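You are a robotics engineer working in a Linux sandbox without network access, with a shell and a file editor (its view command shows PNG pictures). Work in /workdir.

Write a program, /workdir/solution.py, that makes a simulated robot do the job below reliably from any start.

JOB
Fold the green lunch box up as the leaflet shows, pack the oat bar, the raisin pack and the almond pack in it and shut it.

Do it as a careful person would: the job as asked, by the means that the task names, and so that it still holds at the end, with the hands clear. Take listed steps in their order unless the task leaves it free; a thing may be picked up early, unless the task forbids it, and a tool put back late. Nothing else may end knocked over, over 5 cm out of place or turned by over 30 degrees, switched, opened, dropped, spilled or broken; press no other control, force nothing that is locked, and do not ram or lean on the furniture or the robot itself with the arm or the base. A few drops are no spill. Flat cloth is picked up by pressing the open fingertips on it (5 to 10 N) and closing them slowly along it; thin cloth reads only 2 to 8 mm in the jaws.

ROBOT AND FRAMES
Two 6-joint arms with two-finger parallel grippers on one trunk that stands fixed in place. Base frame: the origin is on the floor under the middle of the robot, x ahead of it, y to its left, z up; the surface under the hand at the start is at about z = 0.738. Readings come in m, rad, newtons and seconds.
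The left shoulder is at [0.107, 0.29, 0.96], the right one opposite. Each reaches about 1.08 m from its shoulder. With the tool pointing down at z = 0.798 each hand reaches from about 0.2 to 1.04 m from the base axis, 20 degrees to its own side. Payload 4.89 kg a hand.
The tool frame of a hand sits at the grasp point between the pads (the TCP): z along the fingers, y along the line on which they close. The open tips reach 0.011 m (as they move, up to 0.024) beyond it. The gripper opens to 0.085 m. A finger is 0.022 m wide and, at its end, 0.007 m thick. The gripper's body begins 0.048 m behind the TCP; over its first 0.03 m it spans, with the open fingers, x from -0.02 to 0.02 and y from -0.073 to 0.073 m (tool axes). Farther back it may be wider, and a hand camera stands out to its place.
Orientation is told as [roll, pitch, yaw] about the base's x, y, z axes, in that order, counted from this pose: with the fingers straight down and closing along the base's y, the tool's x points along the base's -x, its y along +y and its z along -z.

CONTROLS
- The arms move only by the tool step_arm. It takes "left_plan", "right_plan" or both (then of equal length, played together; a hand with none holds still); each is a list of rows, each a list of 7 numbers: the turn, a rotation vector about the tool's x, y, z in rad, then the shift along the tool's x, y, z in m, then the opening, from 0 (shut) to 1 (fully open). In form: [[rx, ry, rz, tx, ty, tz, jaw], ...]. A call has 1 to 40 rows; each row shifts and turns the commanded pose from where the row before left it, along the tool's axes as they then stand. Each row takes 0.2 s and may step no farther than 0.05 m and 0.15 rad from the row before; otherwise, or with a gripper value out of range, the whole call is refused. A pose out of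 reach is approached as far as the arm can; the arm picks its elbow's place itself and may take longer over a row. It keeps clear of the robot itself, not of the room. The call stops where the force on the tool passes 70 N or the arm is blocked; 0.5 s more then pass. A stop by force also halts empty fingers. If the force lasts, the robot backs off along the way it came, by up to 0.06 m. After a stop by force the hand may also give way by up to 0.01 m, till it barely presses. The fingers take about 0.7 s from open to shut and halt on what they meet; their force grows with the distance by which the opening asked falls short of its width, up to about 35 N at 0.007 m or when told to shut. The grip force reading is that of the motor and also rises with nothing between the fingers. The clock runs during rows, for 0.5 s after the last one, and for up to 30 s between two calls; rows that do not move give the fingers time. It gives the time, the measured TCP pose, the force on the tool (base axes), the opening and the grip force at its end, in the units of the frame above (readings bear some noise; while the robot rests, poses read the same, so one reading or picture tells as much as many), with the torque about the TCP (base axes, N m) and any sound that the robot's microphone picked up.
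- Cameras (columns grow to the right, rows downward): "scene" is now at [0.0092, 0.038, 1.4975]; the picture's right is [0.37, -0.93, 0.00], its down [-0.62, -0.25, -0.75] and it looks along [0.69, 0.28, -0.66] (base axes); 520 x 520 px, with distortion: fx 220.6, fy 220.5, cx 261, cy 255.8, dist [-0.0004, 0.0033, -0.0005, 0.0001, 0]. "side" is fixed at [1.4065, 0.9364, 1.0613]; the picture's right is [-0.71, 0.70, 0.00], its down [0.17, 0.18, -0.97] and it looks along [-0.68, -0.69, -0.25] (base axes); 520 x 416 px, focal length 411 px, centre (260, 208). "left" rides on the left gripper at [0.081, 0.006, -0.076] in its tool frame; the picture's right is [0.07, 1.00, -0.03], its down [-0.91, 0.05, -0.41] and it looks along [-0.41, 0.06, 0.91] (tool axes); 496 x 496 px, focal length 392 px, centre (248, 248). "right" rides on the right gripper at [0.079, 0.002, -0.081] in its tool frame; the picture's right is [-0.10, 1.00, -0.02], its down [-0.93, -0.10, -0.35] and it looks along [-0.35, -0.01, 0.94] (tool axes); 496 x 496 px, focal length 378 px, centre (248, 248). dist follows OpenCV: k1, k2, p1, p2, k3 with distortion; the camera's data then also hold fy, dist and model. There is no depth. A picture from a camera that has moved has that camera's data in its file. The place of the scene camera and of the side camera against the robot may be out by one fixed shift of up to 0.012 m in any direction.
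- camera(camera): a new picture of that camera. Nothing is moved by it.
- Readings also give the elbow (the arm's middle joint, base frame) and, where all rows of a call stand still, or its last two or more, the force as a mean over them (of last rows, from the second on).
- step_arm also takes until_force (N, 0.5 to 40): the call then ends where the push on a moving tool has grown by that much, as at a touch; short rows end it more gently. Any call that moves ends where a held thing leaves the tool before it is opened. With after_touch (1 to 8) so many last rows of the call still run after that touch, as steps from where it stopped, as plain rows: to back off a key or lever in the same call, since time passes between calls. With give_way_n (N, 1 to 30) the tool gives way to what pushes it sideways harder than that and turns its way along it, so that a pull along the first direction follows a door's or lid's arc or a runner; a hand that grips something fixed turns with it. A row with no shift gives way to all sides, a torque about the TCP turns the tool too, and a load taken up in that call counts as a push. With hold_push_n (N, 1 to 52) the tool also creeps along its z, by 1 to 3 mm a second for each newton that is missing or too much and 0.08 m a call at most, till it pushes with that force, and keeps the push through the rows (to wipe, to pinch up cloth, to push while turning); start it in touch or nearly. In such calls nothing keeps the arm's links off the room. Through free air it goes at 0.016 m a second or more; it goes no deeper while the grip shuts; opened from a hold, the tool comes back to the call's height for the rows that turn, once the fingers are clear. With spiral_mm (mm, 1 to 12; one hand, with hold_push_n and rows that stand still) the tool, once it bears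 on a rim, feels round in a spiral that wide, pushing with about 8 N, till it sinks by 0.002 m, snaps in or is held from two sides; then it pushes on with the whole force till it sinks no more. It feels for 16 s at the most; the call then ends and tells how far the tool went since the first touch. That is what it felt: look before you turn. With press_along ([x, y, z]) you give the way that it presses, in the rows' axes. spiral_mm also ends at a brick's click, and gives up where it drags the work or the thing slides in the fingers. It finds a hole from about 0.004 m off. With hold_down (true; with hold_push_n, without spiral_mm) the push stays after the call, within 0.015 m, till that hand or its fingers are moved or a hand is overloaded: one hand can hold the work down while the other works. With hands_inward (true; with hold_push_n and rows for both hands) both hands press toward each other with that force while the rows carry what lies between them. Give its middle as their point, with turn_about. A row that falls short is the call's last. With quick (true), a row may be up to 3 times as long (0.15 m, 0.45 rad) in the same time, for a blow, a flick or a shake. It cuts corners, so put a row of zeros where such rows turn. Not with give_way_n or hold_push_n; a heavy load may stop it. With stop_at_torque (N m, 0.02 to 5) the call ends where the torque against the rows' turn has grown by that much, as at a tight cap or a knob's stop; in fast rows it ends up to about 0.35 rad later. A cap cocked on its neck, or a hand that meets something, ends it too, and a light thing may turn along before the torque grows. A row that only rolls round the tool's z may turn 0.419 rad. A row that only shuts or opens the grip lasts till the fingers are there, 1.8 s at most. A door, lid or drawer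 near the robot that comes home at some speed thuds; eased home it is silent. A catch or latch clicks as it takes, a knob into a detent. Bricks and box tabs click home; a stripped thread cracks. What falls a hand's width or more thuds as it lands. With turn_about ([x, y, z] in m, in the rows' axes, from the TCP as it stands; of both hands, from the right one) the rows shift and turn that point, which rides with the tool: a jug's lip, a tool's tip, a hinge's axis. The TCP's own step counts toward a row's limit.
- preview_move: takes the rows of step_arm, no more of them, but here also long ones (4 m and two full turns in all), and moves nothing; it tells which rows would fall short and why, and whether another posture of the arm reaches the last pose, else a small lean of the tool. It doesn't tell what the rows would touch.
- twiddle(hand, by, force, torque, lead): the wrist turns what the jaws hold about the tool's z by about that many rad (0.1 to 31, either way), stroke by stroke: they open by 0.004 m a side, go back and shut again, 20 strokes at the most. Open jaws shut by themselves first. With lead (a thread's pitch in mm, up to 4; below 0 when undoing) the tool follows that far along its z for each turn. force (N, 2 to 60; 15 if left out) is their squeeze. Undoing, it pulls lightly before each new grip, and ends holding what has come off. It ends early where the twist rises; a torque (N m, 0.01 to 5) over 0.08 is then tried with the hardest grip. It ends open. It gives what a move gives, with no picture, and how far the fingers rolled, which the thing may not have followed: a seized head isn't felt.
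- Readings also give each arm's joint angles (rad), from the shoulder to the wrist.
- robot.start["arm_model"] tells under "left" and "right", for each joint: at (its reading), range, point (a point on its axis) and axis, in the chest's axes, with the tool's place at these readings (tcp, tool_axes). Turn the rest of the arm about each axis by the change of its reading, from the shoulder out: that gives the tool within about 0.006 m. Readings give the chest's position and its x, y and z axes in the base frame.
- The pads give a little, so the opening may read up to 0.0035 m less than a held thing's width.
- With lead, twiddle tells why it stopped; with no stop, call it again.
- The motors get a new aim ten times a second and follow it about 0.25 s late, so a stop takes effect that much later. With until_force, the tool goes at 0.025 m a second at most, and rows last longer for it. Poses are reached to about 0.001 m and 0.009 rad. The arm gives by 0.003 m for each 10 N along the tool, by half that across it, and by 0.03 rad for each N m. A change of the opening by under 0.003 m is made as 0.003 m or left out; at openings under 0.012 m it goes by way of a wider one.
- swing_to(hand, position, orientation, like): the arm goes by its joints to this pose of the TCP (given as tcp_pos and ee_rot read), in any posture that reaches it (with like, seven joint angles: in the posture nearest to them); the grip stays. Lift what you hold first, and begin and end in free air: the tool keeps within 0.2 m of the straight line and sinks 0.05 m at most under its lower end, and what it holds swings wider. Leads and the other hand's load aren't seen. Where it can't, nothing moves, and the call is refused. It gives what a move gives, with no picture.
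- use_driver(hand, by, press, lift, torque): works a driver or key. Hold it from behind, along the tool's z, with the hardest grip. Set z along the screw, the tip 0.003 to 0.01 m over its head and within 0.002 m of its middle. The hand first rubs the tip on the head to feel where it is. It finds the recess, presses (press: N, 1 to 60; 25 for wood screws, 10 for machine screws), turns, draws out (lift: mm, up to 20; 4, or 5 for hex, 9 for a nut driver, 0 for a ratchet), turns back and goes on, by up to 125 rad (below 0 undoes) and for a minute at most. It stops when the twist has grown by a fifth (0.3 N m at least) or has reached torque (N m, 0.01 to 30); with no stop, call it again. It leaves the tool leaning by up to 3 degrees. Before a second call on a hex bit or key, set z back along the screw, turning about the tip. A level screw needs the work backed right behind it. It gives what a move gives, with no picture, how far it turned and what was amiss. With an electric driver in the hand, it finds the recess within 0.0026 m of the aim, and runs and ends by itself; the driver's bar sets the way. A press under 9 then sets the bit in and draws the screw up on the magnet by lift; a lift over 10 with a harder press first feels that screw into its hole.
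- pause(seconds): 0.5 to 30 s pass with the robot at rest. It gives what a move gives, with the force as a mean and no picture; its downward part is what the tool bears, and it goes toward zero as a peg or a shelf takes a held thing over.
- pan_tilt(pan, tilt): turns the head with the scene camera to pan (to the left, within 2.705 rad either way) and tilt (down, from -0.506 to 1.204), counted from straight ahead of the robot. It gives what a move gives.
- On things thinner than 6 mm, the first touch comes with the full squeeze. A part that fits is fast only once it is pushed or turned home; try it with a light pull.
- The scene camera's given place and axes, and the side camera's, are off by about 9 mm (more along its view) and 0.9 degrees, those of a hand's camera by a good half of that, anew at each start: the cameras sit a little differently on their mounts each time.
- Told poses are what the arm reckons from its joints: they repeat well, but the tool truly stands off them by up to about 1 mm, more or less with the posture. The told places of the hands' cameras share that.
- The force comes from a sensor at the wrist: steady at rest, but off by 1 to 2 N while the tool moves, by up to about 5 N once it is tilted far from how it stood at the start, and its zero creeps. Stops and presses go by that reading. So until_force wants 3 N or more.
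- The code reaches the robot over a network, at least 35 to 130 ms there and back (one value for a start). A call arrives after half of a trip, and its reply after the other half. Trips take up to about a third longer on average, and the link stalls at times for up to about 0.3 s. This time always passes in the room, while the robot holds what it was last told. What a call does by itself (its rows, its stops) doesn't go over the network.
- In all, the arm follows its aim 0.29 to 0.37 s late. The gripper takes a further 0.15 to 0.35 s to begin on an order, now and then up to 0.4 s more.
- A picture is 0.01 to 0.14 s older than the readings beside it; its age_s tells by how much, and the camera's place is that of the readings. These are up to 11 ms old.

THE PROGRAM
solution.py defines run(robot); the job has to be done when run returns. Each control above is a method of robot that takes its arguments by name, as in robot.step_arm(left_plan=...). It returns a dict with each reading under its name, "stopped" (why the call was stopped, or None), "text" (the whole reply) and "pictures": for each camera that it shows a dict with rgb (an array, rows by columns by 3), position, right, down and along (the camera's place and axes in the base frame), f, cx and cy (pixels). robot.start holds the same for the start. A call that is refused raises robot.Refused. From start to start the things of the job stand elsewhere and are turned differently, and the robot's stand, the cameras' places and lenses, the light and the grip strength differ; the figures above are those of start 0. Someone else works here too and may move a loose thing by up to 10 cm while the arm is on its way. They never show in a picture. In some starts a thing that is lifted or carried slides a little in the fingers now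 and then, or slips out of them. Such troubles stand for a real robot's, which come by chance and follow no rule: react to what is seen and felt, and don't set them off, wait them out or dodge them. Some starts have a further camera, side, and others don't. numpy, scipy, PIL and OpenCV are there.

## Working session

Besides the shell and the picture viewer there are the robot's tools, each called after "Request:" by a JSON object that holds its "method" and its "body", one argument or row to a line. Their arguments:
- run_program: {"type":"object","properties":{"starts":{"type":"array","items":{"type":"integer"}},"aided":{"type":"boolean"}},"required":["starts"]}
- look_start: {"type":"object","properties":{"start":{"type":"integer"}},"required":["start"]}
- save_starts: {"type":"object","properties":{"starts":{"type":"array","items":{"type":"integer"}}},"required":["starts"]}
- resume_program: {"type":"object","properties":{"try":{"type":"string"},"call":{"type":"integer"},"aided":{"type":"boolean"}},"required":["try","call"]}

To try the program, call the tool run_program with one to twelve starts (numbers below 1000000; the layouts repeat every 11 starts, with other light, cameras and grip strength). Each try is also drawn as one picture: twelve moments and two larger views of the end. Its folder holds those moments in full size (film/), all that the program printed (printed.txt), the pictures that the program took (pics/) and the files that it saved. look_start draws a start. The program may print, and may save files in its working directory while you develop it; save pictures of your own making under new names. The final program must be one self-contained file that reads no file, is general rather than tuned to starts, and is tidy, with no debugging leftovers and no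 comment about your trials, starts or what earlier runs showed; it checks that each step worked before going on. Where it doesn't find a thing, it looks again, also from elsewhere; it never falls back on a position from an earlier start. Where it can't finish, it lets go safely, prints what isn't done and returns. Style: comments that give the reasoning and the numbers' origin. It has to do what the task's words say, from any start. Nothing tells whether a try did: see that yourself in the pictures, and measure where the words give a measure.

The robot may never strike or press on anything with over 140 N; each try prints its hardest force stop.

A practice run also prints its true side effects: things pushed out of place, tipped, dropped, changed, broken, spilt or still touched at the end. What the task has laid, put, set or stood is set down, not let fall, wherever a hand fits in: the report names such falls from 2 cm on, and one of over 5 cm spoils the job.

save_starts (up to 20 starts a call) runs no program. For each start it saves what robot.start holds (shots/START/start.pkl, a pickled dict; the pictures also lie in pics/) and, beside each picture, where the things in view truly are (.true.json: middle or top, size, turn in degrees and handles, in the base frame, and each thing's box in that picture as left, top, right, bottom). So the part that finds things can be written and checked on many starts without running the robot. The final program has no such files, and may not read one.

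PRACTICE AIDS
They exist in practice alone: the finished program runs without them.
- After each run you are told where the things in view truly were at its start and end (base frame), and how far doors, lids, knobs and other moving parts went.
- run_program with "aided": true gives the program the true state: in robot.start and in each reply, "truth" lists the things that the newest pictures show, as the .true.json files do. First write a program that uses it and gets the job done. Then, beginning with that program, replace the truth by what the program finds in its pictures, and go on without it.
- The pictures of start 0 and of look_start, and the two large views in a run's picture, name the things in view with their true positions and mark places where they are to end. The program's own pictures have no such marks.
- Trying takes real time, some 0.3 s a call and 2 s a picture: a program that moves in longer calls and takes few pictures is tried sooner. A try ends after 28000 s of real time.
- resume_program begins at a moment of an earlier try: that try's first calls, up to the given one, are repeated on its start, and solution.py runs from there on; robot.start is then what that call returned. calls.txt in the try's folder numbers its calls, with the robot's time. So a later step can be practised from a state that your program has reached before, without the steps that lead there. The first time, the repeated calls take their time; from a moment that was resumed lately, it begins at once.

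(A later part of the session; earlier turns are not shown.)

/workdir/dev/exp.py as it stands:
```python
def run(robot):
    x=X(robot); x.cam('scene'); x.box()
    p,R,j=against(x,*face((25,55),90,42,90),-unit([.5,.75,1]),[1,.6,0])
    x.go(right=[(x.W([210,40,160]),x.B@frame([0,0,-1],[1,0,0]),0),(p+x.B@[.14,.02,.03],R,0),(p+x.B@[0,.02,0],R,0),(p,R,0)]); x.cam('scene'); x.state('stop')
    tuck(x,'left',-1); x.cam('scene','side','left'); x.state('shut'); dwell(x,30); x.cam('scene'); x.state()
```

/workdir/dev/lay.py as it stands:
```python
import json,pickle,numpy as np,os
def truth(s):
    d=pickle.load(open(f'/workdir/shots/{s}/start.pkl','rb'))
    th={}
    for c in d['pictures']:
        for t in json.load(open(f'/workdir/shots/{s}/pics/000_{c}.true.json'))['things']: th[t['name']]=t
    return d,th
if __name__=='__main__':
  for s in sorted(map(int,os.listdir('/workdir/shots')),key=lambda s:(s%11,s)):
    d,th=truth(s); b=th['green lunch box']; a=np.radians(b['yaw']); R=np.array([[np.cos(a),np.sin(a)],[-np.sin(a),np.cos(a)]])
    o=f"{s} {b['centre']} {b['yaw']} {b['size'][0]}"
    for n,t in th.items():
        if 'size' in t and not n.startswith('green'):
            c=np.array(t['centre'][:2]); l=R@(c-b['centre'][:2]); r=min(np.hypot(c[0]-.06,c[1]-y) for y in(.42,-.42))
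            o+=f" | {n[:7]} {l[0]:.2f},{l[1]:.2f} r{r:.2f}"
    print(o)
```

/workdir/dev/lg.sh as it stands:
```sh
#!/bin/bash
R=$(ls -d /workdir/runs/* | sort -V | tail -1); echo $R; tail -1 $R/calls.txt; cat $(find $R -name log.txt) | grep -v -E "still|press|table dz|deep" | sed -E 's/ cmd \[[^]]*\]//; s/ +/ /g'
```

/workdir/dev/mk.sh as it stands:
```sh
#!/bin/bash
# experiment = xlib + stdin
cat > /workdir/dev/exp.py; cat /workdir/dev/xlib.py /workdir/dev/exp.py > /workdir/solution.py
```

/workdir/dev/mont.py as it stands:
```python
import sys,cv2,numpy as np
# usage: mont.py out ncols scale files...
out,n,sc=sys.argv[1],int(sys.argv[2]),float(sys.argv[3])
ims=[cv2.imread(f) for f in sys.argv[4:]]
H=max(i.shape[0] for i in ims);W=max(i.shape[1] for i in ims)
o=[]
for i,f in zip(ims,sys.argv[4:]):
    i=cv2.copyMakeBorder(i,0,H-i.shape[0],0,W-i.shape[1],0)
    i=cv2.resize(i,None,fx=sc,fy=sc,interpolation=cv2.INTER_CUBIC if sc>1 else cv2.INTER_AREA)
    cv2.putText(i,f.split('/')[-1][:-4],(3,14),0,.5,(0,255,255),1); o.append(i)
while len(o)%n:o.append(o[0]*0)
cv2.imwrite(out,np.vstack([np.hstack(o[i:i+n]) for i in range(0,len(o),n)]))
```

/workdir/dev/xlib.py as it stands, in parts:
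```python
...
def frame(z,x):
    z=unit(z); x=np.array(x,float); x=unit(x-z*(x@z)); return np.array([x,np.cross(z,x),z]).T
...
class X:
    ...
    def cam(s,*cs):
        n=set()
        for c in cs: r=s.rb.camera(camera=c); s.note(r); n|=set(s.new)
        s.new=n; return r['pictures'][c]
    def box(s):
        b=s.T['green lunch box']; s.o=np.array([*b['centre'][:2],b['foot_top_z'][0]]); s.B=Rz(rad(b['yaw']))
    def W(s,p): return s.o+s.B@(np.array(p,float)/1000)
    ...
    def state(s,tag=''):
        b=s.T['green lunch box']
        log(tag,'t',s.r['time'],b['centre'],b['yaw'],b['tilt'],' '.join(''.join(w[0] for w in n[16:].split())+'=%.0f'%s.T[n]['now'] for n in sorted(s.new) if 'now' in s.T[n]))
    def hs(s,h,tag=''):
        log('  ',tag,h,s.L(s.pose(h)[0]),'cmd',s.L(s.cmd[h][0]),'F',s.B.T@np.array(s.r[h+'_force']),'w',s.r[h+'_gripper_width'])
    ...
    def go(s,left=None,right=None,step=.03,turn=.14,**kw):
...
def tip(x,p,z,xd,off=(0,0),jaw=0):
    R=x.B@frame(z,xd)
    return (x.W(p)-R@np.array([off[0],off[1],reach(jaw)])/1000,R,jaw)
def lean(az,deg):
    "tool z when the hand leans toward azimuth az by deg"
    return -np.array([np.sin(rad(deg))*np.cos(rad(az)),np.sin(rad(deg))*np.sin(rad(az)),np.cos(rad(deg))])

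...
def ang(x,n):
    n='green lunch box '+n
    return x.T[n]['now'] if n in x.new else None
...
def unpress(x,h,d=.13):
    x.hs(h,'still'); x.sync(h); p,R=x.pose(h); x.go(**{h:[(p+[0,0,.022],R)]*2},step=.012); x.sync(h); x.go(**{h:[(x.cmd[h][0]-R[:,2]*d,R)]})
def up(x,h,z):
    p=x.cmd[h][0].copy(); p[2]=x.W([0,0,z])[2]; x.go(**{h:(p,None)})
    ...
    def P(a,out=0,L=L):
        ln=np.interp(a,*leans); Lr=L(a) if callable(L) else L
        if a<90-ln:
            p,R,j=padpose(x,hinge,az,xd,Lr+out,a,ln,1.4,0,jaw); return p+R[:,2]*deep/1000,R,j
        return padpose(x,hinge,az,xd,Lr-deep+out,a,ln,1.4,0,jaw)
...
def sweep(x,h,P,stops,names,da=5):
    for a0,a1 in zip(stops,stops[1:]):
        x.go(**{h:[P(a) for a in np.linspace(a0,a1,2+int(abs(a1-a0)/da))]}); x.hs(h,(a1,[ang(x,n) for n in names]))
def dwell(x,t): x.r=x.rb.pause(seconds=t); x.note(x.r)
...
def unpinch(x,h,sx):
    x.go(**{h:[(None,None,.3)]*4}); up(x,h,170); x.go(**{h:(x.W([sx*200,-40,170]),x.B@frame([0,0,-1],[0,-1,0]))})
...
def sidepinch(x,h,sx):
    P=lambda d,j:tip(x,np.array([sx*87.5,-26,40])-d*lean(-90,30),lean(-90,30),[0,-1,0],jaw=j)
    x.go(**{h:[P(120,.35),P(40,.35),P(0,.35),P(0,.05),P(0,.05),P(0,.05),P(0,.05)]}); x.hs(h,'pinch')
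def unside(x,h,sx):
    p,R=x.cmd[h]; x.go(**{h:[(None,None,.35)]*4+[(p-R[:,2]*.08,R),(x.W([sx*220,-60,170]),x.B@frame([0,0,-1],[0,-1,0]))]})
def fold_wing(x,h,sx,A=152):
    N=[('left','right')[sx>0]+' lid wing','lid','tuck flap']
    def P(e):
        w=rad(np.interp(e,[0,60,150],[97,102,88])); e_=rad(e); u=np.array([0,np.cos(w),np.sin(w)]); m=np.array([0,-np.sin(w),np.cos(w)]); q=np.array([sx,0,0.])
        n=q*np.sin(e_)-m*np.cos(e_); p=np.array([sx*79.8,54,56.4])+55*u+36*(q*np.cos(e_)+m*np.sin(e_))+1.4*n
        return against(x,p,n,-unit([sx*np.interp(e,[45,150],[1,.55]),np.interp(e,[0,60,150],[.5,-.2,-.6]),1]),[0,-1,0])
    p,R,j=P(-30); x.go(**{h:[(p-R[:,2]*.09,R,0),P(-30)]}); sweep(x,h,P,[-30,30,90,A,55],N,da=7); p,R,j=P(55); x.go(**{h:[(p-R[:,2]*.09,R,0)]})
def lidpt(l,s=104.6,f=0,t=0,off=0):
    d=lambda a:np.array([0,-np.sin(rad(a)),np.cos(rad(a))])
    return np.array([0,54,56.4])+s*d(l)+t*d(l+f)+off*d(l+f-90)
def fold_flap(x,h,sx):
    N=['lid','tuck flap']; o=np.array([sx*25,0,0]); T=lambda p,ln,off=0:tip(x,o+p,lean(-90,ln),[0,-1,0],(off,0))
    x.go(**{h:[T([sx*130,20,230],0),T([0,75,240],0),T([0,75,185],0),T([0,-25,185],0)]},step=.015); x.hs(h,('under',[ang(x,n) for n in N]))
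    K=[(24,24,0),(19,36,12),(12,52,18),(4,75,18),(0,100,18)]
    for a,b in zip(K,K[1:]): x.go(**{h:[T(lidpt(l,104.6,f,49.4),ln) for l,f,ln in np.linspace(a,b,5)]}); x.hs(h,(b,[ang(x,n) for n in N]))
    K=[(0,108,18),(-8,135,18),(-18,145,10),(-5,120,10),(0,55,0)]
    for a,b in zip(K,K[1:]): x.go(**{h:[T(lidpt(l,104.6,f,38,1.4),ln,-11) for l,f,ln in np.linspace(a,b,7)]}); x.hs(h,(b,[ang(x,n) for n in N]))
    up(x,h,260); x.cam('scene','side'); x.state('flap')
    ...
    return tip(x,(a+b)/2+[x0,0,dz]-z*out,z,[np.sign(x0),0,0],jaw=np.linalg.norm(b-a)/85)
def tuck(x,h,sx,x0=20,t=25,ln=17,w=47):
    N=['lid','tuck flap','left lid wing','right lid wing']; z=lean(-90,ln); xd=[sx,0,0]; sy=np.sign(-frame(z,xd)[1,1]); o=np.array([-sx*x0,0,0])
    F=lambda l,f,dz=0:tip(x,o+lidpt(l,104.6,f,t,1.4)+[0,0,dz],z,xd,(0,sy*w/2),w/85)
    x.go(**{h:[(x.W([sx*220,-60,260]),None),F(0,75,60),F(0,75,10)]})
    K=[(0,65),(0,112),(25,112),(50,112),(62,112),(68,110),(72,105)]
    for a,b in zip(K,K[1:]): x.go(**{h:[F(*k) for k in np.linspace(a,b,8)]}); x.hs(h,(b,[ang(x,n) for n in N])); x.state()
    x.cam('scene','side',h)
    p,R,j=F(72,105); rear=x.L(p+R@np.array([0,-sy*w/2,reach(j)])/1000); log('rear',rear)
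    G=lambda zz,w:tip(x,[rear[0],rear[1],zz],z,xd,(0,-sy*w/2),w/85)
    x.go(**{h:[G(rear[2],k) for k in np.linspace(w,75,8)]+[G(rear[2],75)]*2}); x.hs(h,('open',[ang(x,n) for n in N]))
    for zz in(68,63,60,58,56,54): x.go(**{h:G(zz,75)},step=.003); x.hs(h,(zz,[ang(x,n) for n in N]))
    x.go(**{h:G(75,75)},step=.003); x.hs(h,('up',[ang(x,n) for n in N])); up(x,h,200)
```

```bash
cd /workdir; cat runs/031_start0/log.txt | sed -E 's/ cmd \[[^]]*\]//; s/ +/ /g'; cat runs/030_start0/log.txt | sed -E 's/ cmd \[[^]]*\]//; s/ +/ /g'
```

```text
 [1.3, 107.5, 77.8, 77.4] left [-22.4 40.6 155.4] F [ 0.9 -0.6 0.7] w 0.0452
 t 605.7 [0.554, 0.004, 0.739] -93.0 0 bw=90 liw=90 llw=78 lwt=90 l=1 rfe=90 riw=90 rlw=77 row=90 rwt=90 tf=108
 (30, [19.0, 115.5, 77.8, 77.4]) left [-22.2 0. 142. ] F [-0.1 1.5 3.2] w 0.0452
 (50, [26.4, 123.8, 76.6, 76.5]) left [-21.8 -24.7 121.6] F [-0.4 3.8 8.9] w 0.046
 (62, [27.7, 118.9, 74.3, 74.0]) left [-22.2 -36.2 105.8] F [ 0. 1.9 12.7] w 0.0464
 (70, [29.2, 122.2, 72.2, 71.9]) left [-22. -37.8 103.2] F [-0.4 13.8 34.6] w 0.0484
 t 614.8 [0.517, 0.005, 0.739] -93.0 0 bw=91 fw=90 lfe=90 liw=84 llw=72 low=89 lwt=96 l=29 rlw=72 rwt=96 tf=122
released t 617.3 [0.499, 0.007, 0.739] -91.0 0 bw=91 fw=90 lfe=90 liw=85 llw=72 low=90 lwt=95 l=14 rlw=71 rwt=95 tf=75
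 >> 625.3 ['stopped in row 15 (left hand): the held thing left the tool; the commanded pose is now the measured one']
 (80, [9.8, 117.0, 71.7, 71.4]) left [ -9.8 -25.7 110.7] F [-3. 2. 27.5] w 0.0496
 (86, [20.5, 115.0, 71.7, 71.4]) left [ -9.6 -24.2 108.7] F [-7. 6.6 41.8] w 0.0492
 (90, [25.9, 115.1, 71.7, 71.4]) left [ -9.6 -21.9 107.4] F [-7.8 11.2 50.1] w 0.0492
 (93, [28.1, 115.2, 71.6, 71.4]) left [ -9.6 -20.9 106.2] F [-6.5 12.1 57.8] w 0.0492
 (96, [28.9, 115.3, 71.2, 71.2]) left [ -9.4 -20.4 105.9] F [-8.3 11.4 63.5] w 0.0492
 (70, [11.5, 116.2, 70.9, 71.0]) left [-10.1 -24.4 112.2] F [-0.4 0.4 -0.4] w 0.0496
shut t 635.2 [0.49, -0.002, 0.797] -93.0 9 bw=90 fw=90 lbe=90 lfe=90 liw=86 llw=71 low=90 lwt=94 l=12 rlw=71 rwt=94 tf=118
 t 665.9 [0.463, -0.001, 0.811] -93.0 21 bw=90 fw=90 lbe=90 liw=86 llw=71 low=90 lwt=94 l=11 rlw=71 rwt=94 tf=129
 pinch left [-88.2 -37.9 60.9] F [-1.3 1.2 0.8] w 0.0096
 (30, [11.1, None, None]) right [134.3 39.9 126.7] F [ 1.2 1.2 -0.4] w 0.0
 (90, [79.5, None, None]) right [104.9 5. 125.1] F [ 1.7 -0.2 -0.3] w 0.0
 (152, [150.2, 4.5, 23.7]) right [ 64.4 17.1 131.2] F [ 2. -2.9 0.4] w 0.0
 (55, [77.5, None, None]) right [126.9 18.7 123.4] F [-1.1 -0.7 -0.6] w 0.0
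 pinch right [ 87.6 -37.6 60.8] F [-0.3 -2.2 1.3] w 0.0096
 (30, [10.5, None, None]) left [-134.7 40.2 126.3] F [0.1 1.1 2.4] w 0.0
 (90, [78.7, None, None]) left [-106.3 5. 124.7] F [-1.7 1.1 1.6] w 0.0
 (152, [151.5, 4.1, 23.7]) left [-64.6 17.7 131.3] F [-2.6 -0.2 1.5] w 0.0
 (55, [77.9, None, None]) left [-127.3 18.4 122.6] F [ 0.9 -0.6 1.6] w 0.0
 ('under', [19.2, 31.1]) left [-25.6 -24.4 209.5] F [-0.2 0.9 1.3] w 0.0
 ((19, 36, 12), [15.9, 37.5]) left [-25.5 -25.7 208. ] F [0.3 0.6 2.1] w 0.0
 ((12, 52, 18), [12.1, 48.5]) left [-25.5 -20. 205.3] F [ 0.3 -1.3 4.6] w 0.0
 ((4, 75, 18), [6.3, 70.5]) left [-25.3 -9.6 195.7] F [ 1.3 -1.8 5.1] w 0.0
 ((0, 100, 18), [2.4, 97.9]) left [-25.4 -2.8 176.9] F [ 0.1 -1.6 3.8] w 0.0
 ((-8, 135, 18), [-5.5, 129.0]) left [-25.4 18.8 158.9] F [ 0.6 -1.5 2.8] w 0.0
 ((-18, 145, 10), [-13.9, 139.9]) left [-25. 40. 156.4] F [ 0. -2.5 1.6] w 0.0
 ((-5, 120, 10), [-3.4, 116.5]) left [-25.3 12.9 168.3] F [-1. 0.1 1.6] w 0.0
 ((0, 55, 0), [-1.3, 75.1]) left [-26. 12.4 208.2] F [-0.3 -0. -0.5] w 0.0
flap t 588.6 [0.559, 0.003, 0.74] -93.0 0 bw=89 fw=90 llw=78 l=-1 rbe=90 rfe=90 riw=90 rlw=77 row=90 rwt=91 tf=75
 t 592.4 [0.559, 0.003, 0.739] -93.0 0 bw=89 llw=78 lwt=90 l=-1 rbe=90 rfe=90 riw=90 rlw=77 row=90 rwt=90 tf=75
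```

```bash
cd /workdir/dev && python3 - <<'E'
s=open('xlib.py').read()
s=s[:s.index('def tuck(')]
s=s.replace("def fold_wing(x,h,sx,A=152):","def fold_wing(x,h,sx,A=175,wait=0):").replace("[0,60,150],[97,102,88]","[0,60,150,175],[97,102,88,80]").replace("sweep(x,h,P,[-30,30,90,A,55],N,da=7)","sweep(x,h,P,[-30,A],N,da=7); wait and dwell(x,wait); sweep(x,h,P,[A,55],N,da=7)")
s+='''def wallhold(x,h,sx,F=22):
    z=lean(90-90*sx,25); xd=[sx,0,0]; P=lambda d:tip(x,[sx*92.1,0,57.8+d],z,xd,(-4,0),.8)
    x.go(**{h:[tip(x,[sx*170,0,130],z,xd,jaw=.8),tip(x,[sx*120,0,85],z,xd,jaw=.8),P(8),P(1)]}); R=P(0)[1]
    x.go(**{h:[(None,None)]*6},hold_push_n=F,press_along=list(-R[2]),hold_down=True); x.hs(h,'wallhold')
def tuck(x,h,sx,w=50):
    N=['lid','tuck flap','left lid wing','right lid wing']; xd=[sx,0,0]; sy=np.sign(frame([0,0,-1],xd)[1,1])
    G=lambda p,ln,w=w:tip(x,p,lean(-90,ln),xd,(0,sy*w/2),w/85)
    on=lambda l,s2:lidpt(l,104.6-s2,0,0,1.4)+0
    on=lambda l,s2:lidpt(l,104.6-s2,0,0,1.4)
    x.go(**{h:[(x.W([sx*220,-60,260]),None),G([0,78,215],0,85),G([0,78,140],0,85)]})
    x.go(**{h:[G(on(l,25),np.interp(l,[15,45],[0,-22]),85) for l in np.linspace(-10,45,14)]+[G(on(45,25),-22,k) for k in(78,71,64,57,w,w,w)]}); x.hs(h,[ang(x,n) for n in N]); x.state()
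    def C(l,f,t):
        a=lidpt(l,104.6,f,t,1.4); s=np.arange(5,90,.1); s2=s[np.argmin([abs(np.linalg.norm(on(l,k)-a)-w) for k in s])]; b=on(l,s2)
        return G(b,np.degrees(np.arctan2(b[2]-a[2],b[1]-a[1])))
    K=[(45,45,28),(50,112,36),(62,112,32),(72,106,24)]
    for a,b in zip(K,K[1:]): x.go(**{h:[C(*k) for k in np.linspace(a,b,10)]}); x.hs(h,(b,[ang(x,n) for n in N]))
    x.cam('scene','side'); x.state()
    x.go(**{h:G([0,-25,72],8)},step=.005); x.hs(h,[ang(x,n) for n in N])
    for zz in(65,60,58,56,54): x.go(**{h:G([0,-28,zz],5)},step=.003); x.hs(h,(zz,[ang(x,n) for n in N]))
    x.go(**{h:G([0,-28,80],5)},step=.003); x.hs(h,('up',[ang(x,n) for n in N])); up(x,h,200)
'''
open('xlib.py','w').write(s)
E
./mk.sh <<'E'
def run(robot):
    x=X(robot); x.cam('scene'); x.box(); x.jaw['left']=0
    unpinch(x,'left',-1); sidepinch(x,'left',-1); fold_wing(x,'right',1); unside(x,'left',-1); x.box()
    x.go(right=(x.W([200,-80,170]),None)); sidepinch(x,'right',1); fold_wing(x,'left',-1,wait=3); fold_flap(x,'left',-1); unside(x,'right',1); x.box(); x.cam('scene'); x.state()
    wallhold(x,'right',1); x.state()
    tuck(x,'left',-1); unpress(x,'right'); x.cam('scene','side','left'); x.state('shut'); dwell(x,30); x.cam('scene'); x.state()
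E
```

```text
(no output)
```

Request:
{"method": "resume_program", "body": {
  "try": "029_start0",
  "call": 207,
  "aided": true
}}

```text
start 0: the program ran to its end; ended at 666 s after 56 calls; force stops 0; side effects: none; picture: runs/033_start0/film.png
truly, at the start (base frame, m): green lunch box middle [0.788, 0.311, 0.739], turned -148.0 degrees; oat bar middle [1.1, 0.37, 0.746], turned -80.0 degrees; green lunch box inside top [0.79, 0.307, 0.741], turned -148.0 degrees; raisin pack middle [0.569, 0.049, 0.745], turned 63.0 degrees; almond pack middle [0.989, 0.563, 0.745], turned -96.0 degrees; green lunch box right front ear middle [0.652, 0.32, 0.739], turned to 0.0 degrees (shut 90.0, open 0.0); green lunch box right inner wall middle [0.636, 0.216, 0.739], turned to -0.0 degrees (shut 90.0, open 0.0); green lunch box right wall top middle [0.662, 0.232, 0.739], turned to -0.0 degrees (shut 90.0, open 0.0); green lunch box front wall middle [0.745, 0.38, 0.739], turned to -0.0 degrees (shut 90.0, open 0.0); green lunch box right outer wall middle [0.688, 0.248, 0.739], turned to 0.0 degrees (shut 90.0, open 0.0); green lunch box right back ear middle [0.737, 0.184, 0.739], turned to -0.0 degrees (shut 90.0, open 0.0); green lunch box right lid wing middle [0.79, 0.12, 0.739], turned to 0.0 degrees (shut 90.0, open 0.0); green lunch box left front ear middle [0.84, 0.438, 0.739], turned to 0.0 degrees (shut 90.0, open 0.0)
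truly, at the end (base frame, m): green lunch box middle [0.561, 0.004, 0.739], turned -93.0 degrees; oat bar middle [1.1, 0.37, 0.746], turned -80.0 degrees; raisin pack middle [0.501, -0.3, 0.745], turned 63.0 degrees; almond pack middle [0.989, 0.563, 0.745], turned -96.0 degrees; green lunch box lid middle [0.561, 0.004, 0.794], turned to 89.4 degrees (shut 90.0, open 0.0); green lunch box right wall top middle [0.556, -0.084, 0.794], turned to 89.6 degrees (shut 90.0, open 0.0); green lunch box tuck flap middle [0.509, 0.006, 0.769], turned to 90.2 degrees (shut 90.0, open 0.0); green lunch box front wall middle [0.506, 0.007, 0.766], turned to 89.2 degrees (shut 90.0, open 0.0); green lunch box left wall top middle [0.565, 0.091, 0.794], turned to 89.8 degrees (shut 90.0, open 0.0); green lunch box left lid wing middle [0.564, 0.08, 0.774], turned to 99.1 degrees (shut 90.0, open 0.0); green lunch box right lid wing middle [0.556, -0.075, 0.774], turned to 90.4 degrees (shut 90.0, open 0.0); green lunch box right outer wall middle [0.556, -0.087, 0.767], turned to 89.5 degrees (shut 90.0, open 0.0); green lunch box right inner wall middle [0.556, -0.08, 0.767], turned to 89.6 degrees (shut 90.0, open 0.0); green lunch box right front ear middle [0.525, -0.082, 0.766], turned to 89.5 degrees (shut 90.0, open 0.0); green lunch box left front ear middle [0.534, 0.093, 0.766], turned to 89.5 degrees (shut 90.0, open 0.0); green lunch box left inner wall middle [0.565, 0.088, 0.767], turned to 89.5 degrees (shut 90.0, open 0.0)
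truly, parts that move: green lunch box right front ear turns from 90 (shut) to 0 (open) degrees: 0 at the start, 0 to 89.8 on the way, 89.5 at the end; green lunch box right inner wall turns from 90 (shut) to 0 (open) degrees: -0 at the start, -0 to 89.7 on the way, 89.6 at the end; green lunch box right wall top turns from 90 (shut) to 0 (open) degrees: -0 at the start, -0 to 90.9 on the way, 89.6 at the end; green lunch box front wall turns from 90 (shut) to 0 (open) degrees: -0 at the start, -0 to 90 on the way, 89.2 at the end; green lunch box right outer wall turns from 90 (shut) to 0 (open) degrees: 0 at the start, 0 to 90.4 on the way, 89.5 at the end; green lunch box right back ear turns from 90 (shut) to 0 (open) degrees: -0 at the start, -0 to -0 on the way, -0 at the end; green lunch box right lid wing turns from 90 (shut) to 0 (open) degrees: 0 at the start, 0 to 172 on the way, 90.4 at the end; green lunch box left front ear turns from 90 (shut) to 0 (open) degrees: 0 at the start, 0 to 90 on the way, 89.5 at the end
```

```bash
/workdir/dev/lg.sh
```

```text
/workdir/runs/033_start0
263 665.9 s camera
 pinch left [-88.3 -37.5 60.8] F [-1. 1.4 0.6] w 0.0096
 (175, [172.0, -3.5, 23.7]) right [ 55.1 38.7 132.2] F [ 0.3 -4.4 0.2] w 0.0
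 (55, [90.5, None, None]) right [126.1 18. 123.1] F [-0.6 -1.3 -0.4] w 0.0
 pinch right [ 87.3 -38.2 60.6] F [-0.3 -1.9 1.5] w 0.0096
 (175, [172.0, -4.3, 23.7]) left [-56. 39. 131.8] F [-0.9 -1.6 0.9] w 0.0
 (55, [99.2, None, None]) left [-126.3 18.7 123.1] F [ 0.9 -0.5 2. ] w 0.0
 ('under', [16.5, 35.5]) left [-25. -24.7 209.7] F [-0.5 0.9 1.6] w 0.0
 ((19, 36, 12), [13.6, 39.8]) left [-25.1 -26. 208. ] F [0.1 0.6 2.6] w 0.0
 ((12, 52, 18), [8.9, 49.3]) left [-24.9 -19.6 205.6] F [ 0.1 -0.8 4.3] w 0.0
 ((4, 75, 18), [3.0, 71.5]) left [-24.9 -9.5 195.6] F [ 0.7 -1.2 4.8] w 0.0
 ((0, 100, 18), [-1.2, 98.3]) left [-25. -2. 177.5] F [ 0.2 -1.5 3.5] w 0.0
 ((-8, 135, 18), [-5.0, 117.2]) left [-24.9 18.4 165.7] F [-1.7 -5. 17.1] w 0.0
 ((-18, 145, 10), [-16.5, 117.3]) left [-24.8 40.8 170.6] F [-1.1 -4.4 29.8] w 0.0
 ((-5, 120, 10), [-5.9, 115.8]) left [-24.8 13.3 168.4] F [-0.2 -0. 1.8] w 0.0
 ((0, 55, 0), [-2.1, 67.3]) left [-25.4 12.6 208.5] F [-0.1 -0.1 -0.3] w 0.0
flap t 591.9 [0.56, 0.004, 0.739] -93.0 0 bw=89 fw=90 liw=90 llw=99 l=-2 rfe=90 riw=90 rlw=90 row=90 rwt=91 tf=67
 t 595.8 [0.56, 0.004, 0.739] -93.0 0 bw=89 liw=90 llw=99 lwt=90 l=-2 rfe=90 riw=90 rlw=90 row=90 rwt=90 tf=67
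 wallhold right [102.2 1. 69.2] F [ 0.6 -3. 20.7] w 0.0704
 t 602.7 [0.56, 0.004, 0.739] -93.0 0 bw=89 fw=90 llw=99 lwt=90 l=-2 rfe=90 riw=90 rlw=90 row=90 rwt=90 tf=67
 [41.2, 67.1, 99.1, 90.4] left [ -0. -16.5 144.3] F [0.3 0.2 2.7] w 0.05
 t 612.6 [0.56, 0.004, 0.739] -93.0 0 bw=91 fw=90 llw=99 lwt=90 l=41 rfe=90 riw=90 rlw=90 row=90 rwt=90 tf=67
 ((50, 112, 36), [47.5, 109.1, 99.1, 90.4]) left [ 0. -16.2 114.4] F [-0.8 -1.7 3.3] w 0.0504
 ((62, 112, 32), [55.2, 109.6, 99.1, 90.4]) left [ -0.1 -22.9 102.5] F [-0.9 -0.9 5. ] w 0.0512
 ((72, 106, 24), [65.1, 104.2, 99.1, 90.4]) left [ 0.1 -27.6 93.9] F [-1.5 -0.4 5.9] w 0.0508
 t 621.0 [0.56, 0.004, 0.739] -93.0 0 bw=91 fw=90 llw=99 lwt=90 l=65 rfe=90 riw=90 rlw=90 row=90 rwt=90 tf=104
 [75.9, 100.5, 99.1, 90.4] left [ 0.2 -52.5 91.4] F [-0.6 2.5 2.3] w 0.05
 (65, [81.2, 97.2, 99.1, 90.4]) left [ 0.1 -54.8 85.7] F [-0.4 1.8 2.2] w 0.05
 (60, [84.5, 94.7, 99.1, 90.4]) left [ 0.1 -55.4 81. ] F [0.3 1.1 3.5] w 0.05
 (58, [86.0, 93.4, 99.1, 90.4]) left [ 0. -55.7 78.9] F [0. 1.3 2.9] w 0.05
 (56, [87.9, 91.6, 99.1, 90.4]) left [ -0.1 -55.3 76.8] F [ 0.8 -0.3 2.6] w 0.05
 (54, [89.4, 90.2, 99.1, 90.4]) left [ -0.2 -55.2 74.6] F [0. 1. 2.5] w 0.05
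 ('up', [89.4, 90.2, 99.1, 90.4]) left [ 0.4 -54.8 100.3] F [-0.3 -0.1 -0.2] w 0.0496
 >> 632.6 ['stopped in row 3 (right hand): the held thing left the tool; the commanded pose is now the measured one']
shut t 635.2 [0.561, 0.004, 0.739] -93.0 0 fw=89 lfe=90 liw=90 llw=99 low=90 lwt=90 l=89 rfe=90 riw=90 rlw=90 row=90 rwt=90 tf=90
 t 665.9 [0.561, 0.004, 0.739] -93.0 0 fw=89 lfe=90 llw=99 lwt=90 l=89 rfe=90 riw=90 rlw=90 row=90 rwt=90 tf=90
```

```bash
cd /workdir; cp dev/exp.py dev/exp_tuck.py
cat > dev/ortho.py <<'E'
import sys,cv2,numpy as np
sys.path.insert(0,'/workdir/dev')
from lay import truth
def ortho(s,S=3.0):
    d,th=truth(s); p=d['pictures']['scene']; z=th['green lunch box']['foot_top_z'][0]
    xs=np.arange(1.35,0.15,-S/1000); ys=np.arange(.85,-.7,-S/1000); X,Y=np.meshgrid(xs,ys,indexing='ij')
    P=np.dstack([X,Y,X*0+z])-p['position']; w=P@np.array(p['along'])
    u=P@np.array(p['right'])/w*p['f']+p['cx']; v=P@np.array(p['down'])/w*p['f']+p['cy']
    im=cv2.remap(np.array(p['rgb'])[...,::-1].copy(),u.astype('f'),v.astype('f'),cv2.INTER_CUBIC); im=np.clip(im*1.4,0,255).astype('uint8')
    px=lambda q:(int((.85-q[1])*1000/S),int((1.35-q[0])*1000/S))
    for n,t in th.items():
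        if 'centre' in t and 'size' in t:
            a=np.radians(t.get('yaw',0)); R=np.array([[np.cos(a),-np.sin(a)],[np.sin(a),np.cos(a)]])
            q=[px(R@(np.array(t['size'][:2])*k/2)+t['centre'][:2]) for k in((1,1),(1,-1),(-1,-1),(-1,1))]
            cv2.polylines(im,[np.array(q)],True,(0,255,255),1)
    for x in(.4,.6,.8,1.):
        for y in(-.4,-.2,0,.2,.4): cv2.circle(im,px((x,y)),2,(255,255,255) if y else (0,0,255),-1)
    cv2.putText(im,str(s),(3,18),0,.7,(0,255,255),2); return im
ims=[ortho(int(s)) for s in sys.argv[1:]]
while len(ims)%3: ims.append(ims[0]*0)
cv2.imwrite('/tmp/o.png',np.vstack([np.hstack(ims[i:i+3]) for i in range(0,len(ims),3)]))
E
python3 dev/ortho.py 0 1 2 3 4 5 6 7 8 9 10 13
```

```text
(no output)
```

View /tmp/o.png

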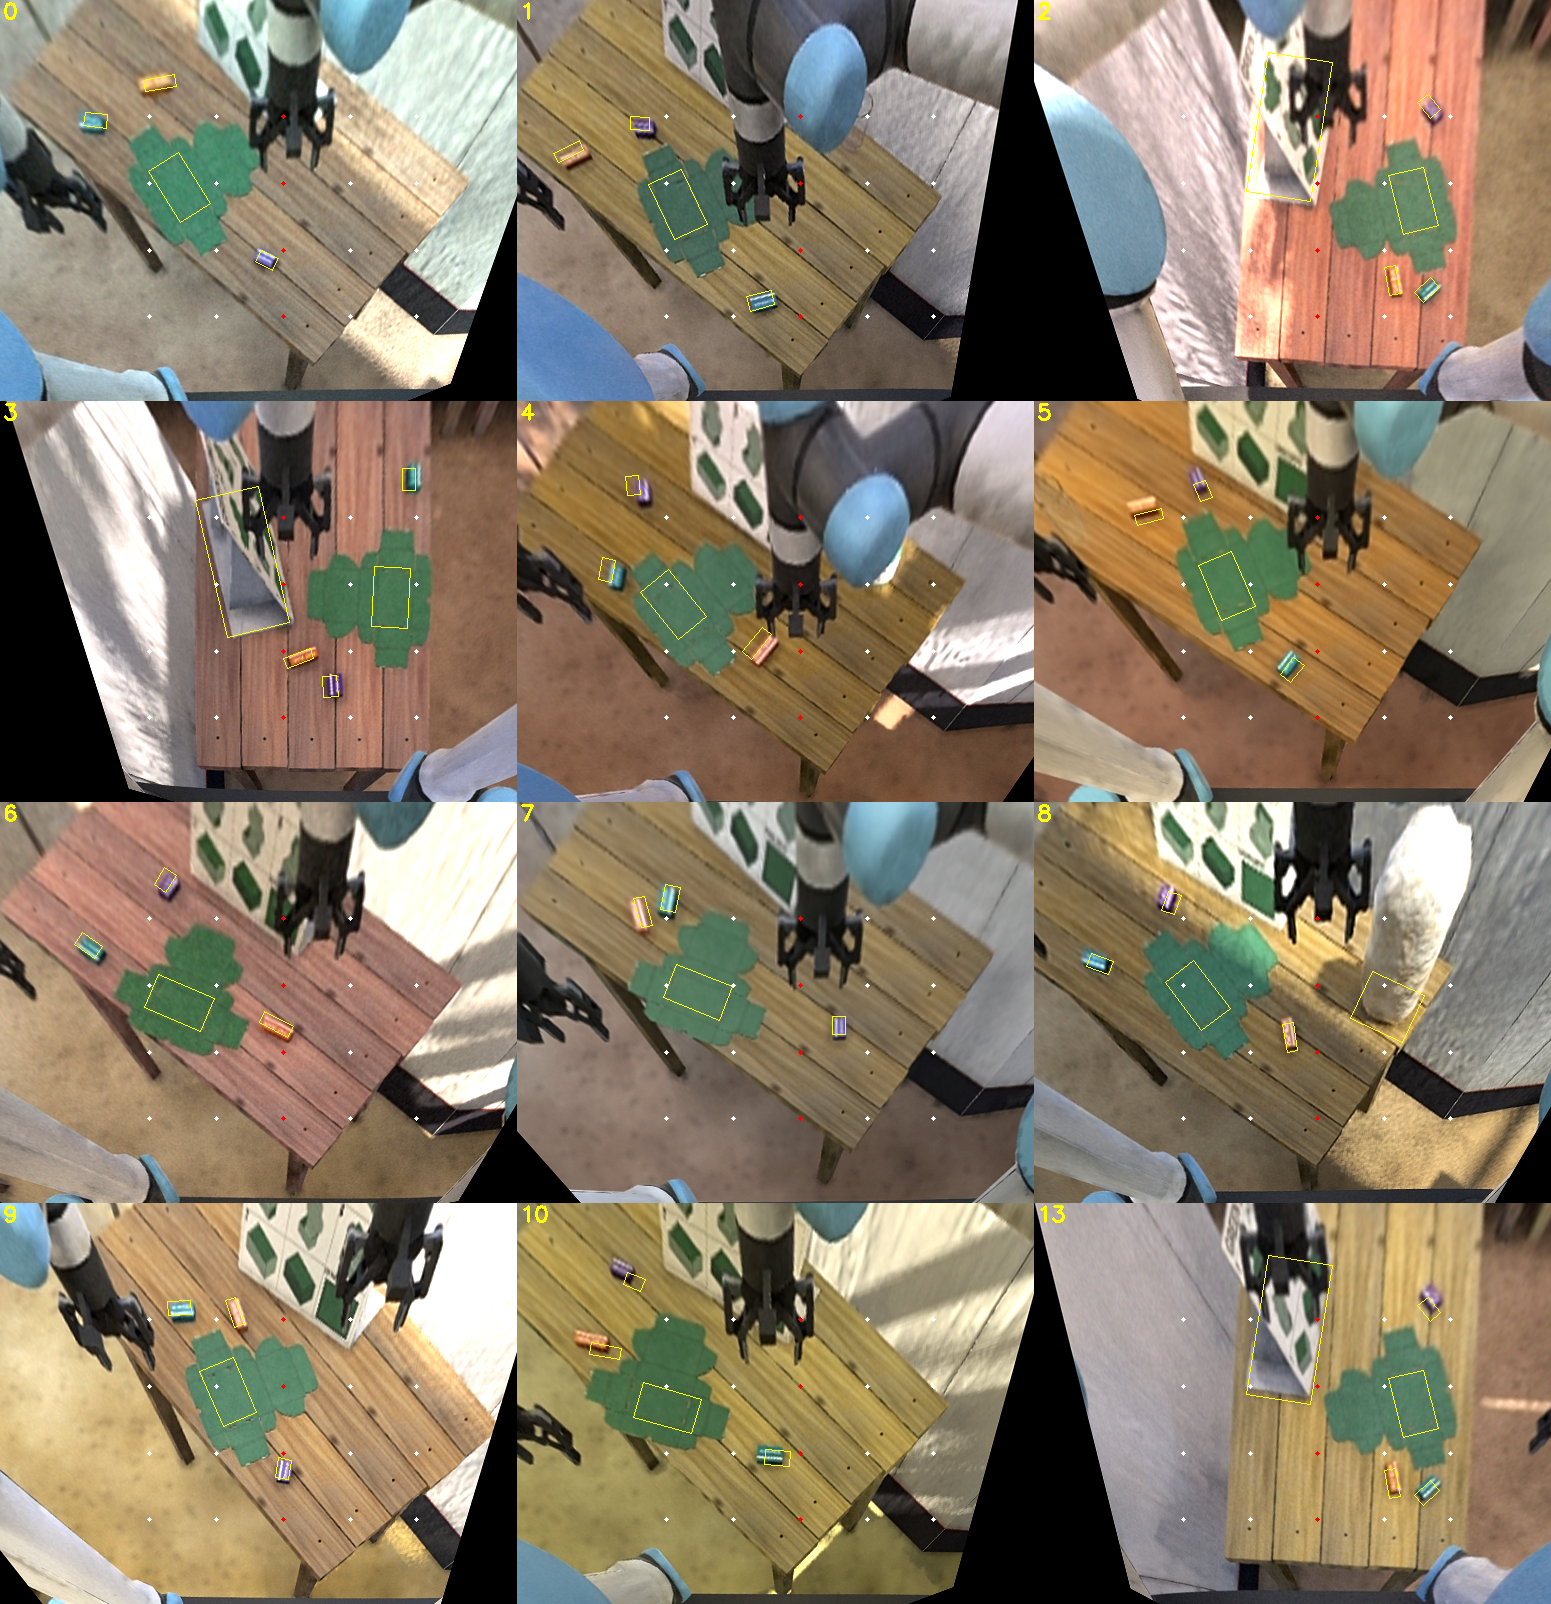

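```bash
cd /workdir
python3 - <<'E'
import sys; sys.path.insert(0,'dev')
from lay import *
np.set_printoptions(precision=3,suppress=True)
for s in range(0,31):
    d,th=truth(s)
    if s<11: print(s,d['left_tcp_pos'],d['left_ee_rot'],d['right_tcp_pos'],d['head pan, tilt'],list(d['pictures']))
    o=[(n,t['centre'],t['size']) for n,t in th.items() if 'size' in t and not n.startswith(('green','oat','rais','alm'))]
    if o: print('    ',s,o)
d,_=truth(0); print(d['arm_model']); print({k:v for k,v in d['pictures']['left'].items() if k!='rgb'}); print(d.keys())
print([(s,c,truth(s)[0]['pictures'][c].get('dist'),truth(s)[0]['pictures'][c]['f'],np.shape(truth(s)[0]['pictures'][c]['rgb'])) for s in(1,2,17) for c in('left','scene')])
E
python3 dev/mont.py /tmp/m.png 4 0.75 shots/3/pics/000_{scene,left,right}.png shots/2/pics/000_scene.png shots/8/pics/000_{scene,left,right}.png shots/14/pics/000_scene.png
```

```text
0 [0.4756, 0.4288, 0.981] [0.0, 0.0, -0.002] [0.5599, -0.0075, 1.0102] [0.38, 0.726] ['scene', 'right', 'left', 'side']
1 [0.4068, 0.5033, 1.0583] [0.002, -0.002, -0.002] [0.4666, 0.0847, 0.9998] [0.408, 0.838] ['scene', 'right', 'left', 'side']
2 [0.6312, -0.0254, 0.9956] [0.0, 0.0, 0.002] [0.4496, -0.5402, 1.0554] [-0.398, 0.794] ['scene', 'right', 'left', 'side']
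     2 [('leaflet', [0.969, 0.084, 0.866], [0.42, 0.193, 0.265])]
3 [0.5611, -0.004, 1.0317] [-0.002, 0.0, 0.0] [0.5595, -0.5559, 0.9898] [-0.278, 0.784] ['scene', 'right', 'left', 'side']
     3 [('leaflet', [0.868, 0.122, 0.868], [0.42, 0.193, 0.265])]
4 [0.4461, 0.4572, 1.0592] [0.0, 0.0, 0.0] [0.4731, 0.0331, 0.9982] [0.206, 0.674] ['scene', 'right', 'left', 'side']
5 [0.5205, 0.5092, 0.9703] [0.0, 0.0, 0.0] [0.5596, -0.0219, 0.9921] [0.227, 0.808] ['scene', 'right', 'left', 'side']
6 [0.5326, 0.5601, 0.9985] [0.0, -0.002, 0.0] [0.5917, -0.0527, 1.0219] [0.173, 0.663] ['scene', 'right', 'left', 'side']
7 [0.4649, 0.4338, 1.0042] [0.0, 0.0, 0.0] [0.5597, -0.0369, 1.0081] [-0.033, 0.667] ['scene', 'right', 'left', 'side']
8 [0.5658, 0.5597, 1.0328] [0.0, 0.0, -0.002] [0.5605, -0.0021, 1.053] [0.23, 0.661] ['scene', 'right', 'left', 'side']
     8 [('bagged loaf', [0.736, -0.21, 0.894], [0.171, 0.156, 0.327])]
9 [0.6152, 0.3304, 0.9723] [0.0, 0.0, 0.0] [0.6029, -0.1494, 1.0473] [0.162, 0.911] ['scene', 'right', 'left', 'side']
10 [0.3835, 0.4782, 0.9922] [0.0, 0.0, 0.0] [0.5581, 0.0513, 1.0234] [0.358, 0.764] ['scene', 'right', 'left', 'side']
     13 [('leaflet', [0.969, 0.084, 0.866], [0.42, 0.193, 0.265])]
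     14 [('leaflet', [0.868, 0.122, 0.868], [0.42, 0.193, 0.265])]
     19 [('bagged loaf', [0.736, -0.21, 0.894], [0.171, 0.156, 0.327])]
     24 [('leaflet', [0.969, 0.084, 0.866], [0.42, 0.193, 0.265])]
     25 [('leaflet', [0.868, 0.122, 0.868], [0.42, 0.193, 0.265])]
     26 [('gas cartridge', [0.879, -0.204, 0.788], [0.108, 0.108, 0.101])]
     30 [('bagged loaf', [0.736, -0.21, 0.894], [0.171, 0.156, 0.327])]
{'left': {'at': [-0.34941, -0.15551, 0.0, 2.13803, 1.98234, 1.57097, -0.35064], 'range': [[-2.96706, 2.96706], [-1.65806, 1.95477], [0.0, 0.0], [0.03491, 2.86234], [-1.15192, 4.76475], [-2.96706, 2.96706], [-3.05433, 3.05433]], 'point': [[0.06, 0.42, 0.0], [0.1072, 0.2903, 0.0], [0.1072, 0.2903, 0.0], [0.0005, 0.3909, 0.4199], [0.3381, 0.5139, 0.263], [0.3815, 0.3945, 0.263], [0.4755, 0.4288, 0.163]], 'axis': [[0.0, 0.0, -1.0], [-0.3423, 0.9396, 0.0], [0.0, 0.0, 0.0], [-0.3423, 0.9396, 0.0], [0.3423, -0.9396, 0.0], [0.9396, 0.3423, -0.0001], [0.0002, -0.0001, 1.0]], 'slides': [False, False, False, False, False, False, False], 'tcp': [0.4755, 0.4288, 0.021], 'tool_axes': [[-1.0, 0.0012, 0.0002], [0.0012, 1.0, 0.0001], [-0.0002, 0.0001, -1.0]]}, 'right': {'at': [0.48189, 0.37612, 0.0, 1.46102, 1.83678, 1.57149, 0.47997], 'range': [[-2.96706, 2.96706], [-1.65806, 1.95477], [0.0, 0.0], [0.03491, 2.86234], [-1.15192, 4.76475], [-2.96706, 2.96706], [-3.05433, 3.05433]], 'point': [[0.06, -0.42, 0.0], [-0.0039, -0.2977, 0.0], [-0.0039, -0.2977, 0.0], [0.1951, -0.3415, 0.3953], [0.5302, -0.1662, 0.2921], [0.4714, -0.0537, 0.2921], [0.56, -0.0074, 0.1921]], 'axis': [[0.0, 0.0, 1.0], [-0.4634, 0.8862, 0.0], [0.0, 0.0, 0.0], [-0.4634, 0.8862, 0.0], [0.4634, -0.8862, 0.0], [-0.8862, -0.4634, 0.0004], [0.0, -0.0007, -1.0]], 'slides': [False, False, False, False, False, False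, False], 'tcp': [0.56, -0.0075, 0.05], 'tool_axes': [[-1.0, -0.0018, 0.0], [-0.0018, 1.0, -0.0007], [0.0, -0.0007, -1.0]]}}
{'position': array([0.395, 0.435, 1.059]), 'right': array([-0.067,  0.997,  0.031]), 'down': array([0.911, 0.048, 0.41 ]), 'along': array([ 0.407,  0.056, -0.912]), 'f': 392.1, 'cx': 248.0, 'cy': 248.0, 'age_s': 0.022}
dict_keys(['stopped', 'text', 'time', 'left_tcp_pos', 'left_ee_rot', 'left_force', 'left_moment', 'left_gripper_width', 'left_grasp_force', 'left_joint angles', 'left_elbow', 'right_tcp_pos', 'right_ee_rot', 'right_force', 'right_moment', 'right_gripper_width', 'right_grasp_force', 'right_joint angles', 'right_elbow', 'chest position', 'chest axes', 'head pan, tilt', 'pictures', 'arm_model'])
[(1, 'left', None, 442.7, (496, 496, 3)), (1, 'scene', array([-0.055,  0.023, -0.002,  0.001,  0.   ]), 263.4, (520, 520, 3)), (2, 'left', None, 390.9, (496, 496, 3)), (2, 'scene', array([-0.053,  0.02 ,  0.   ,  0.001,  0.   ]), 208.7, (520, 520, 3)), (17, 'left', None, 381.9, (496, 496, 3)), (17, 'scene', array([-0.008,  0.004,  0.   , -0.002,  0.   ]), 235.4, (520, 520, 3))]
```

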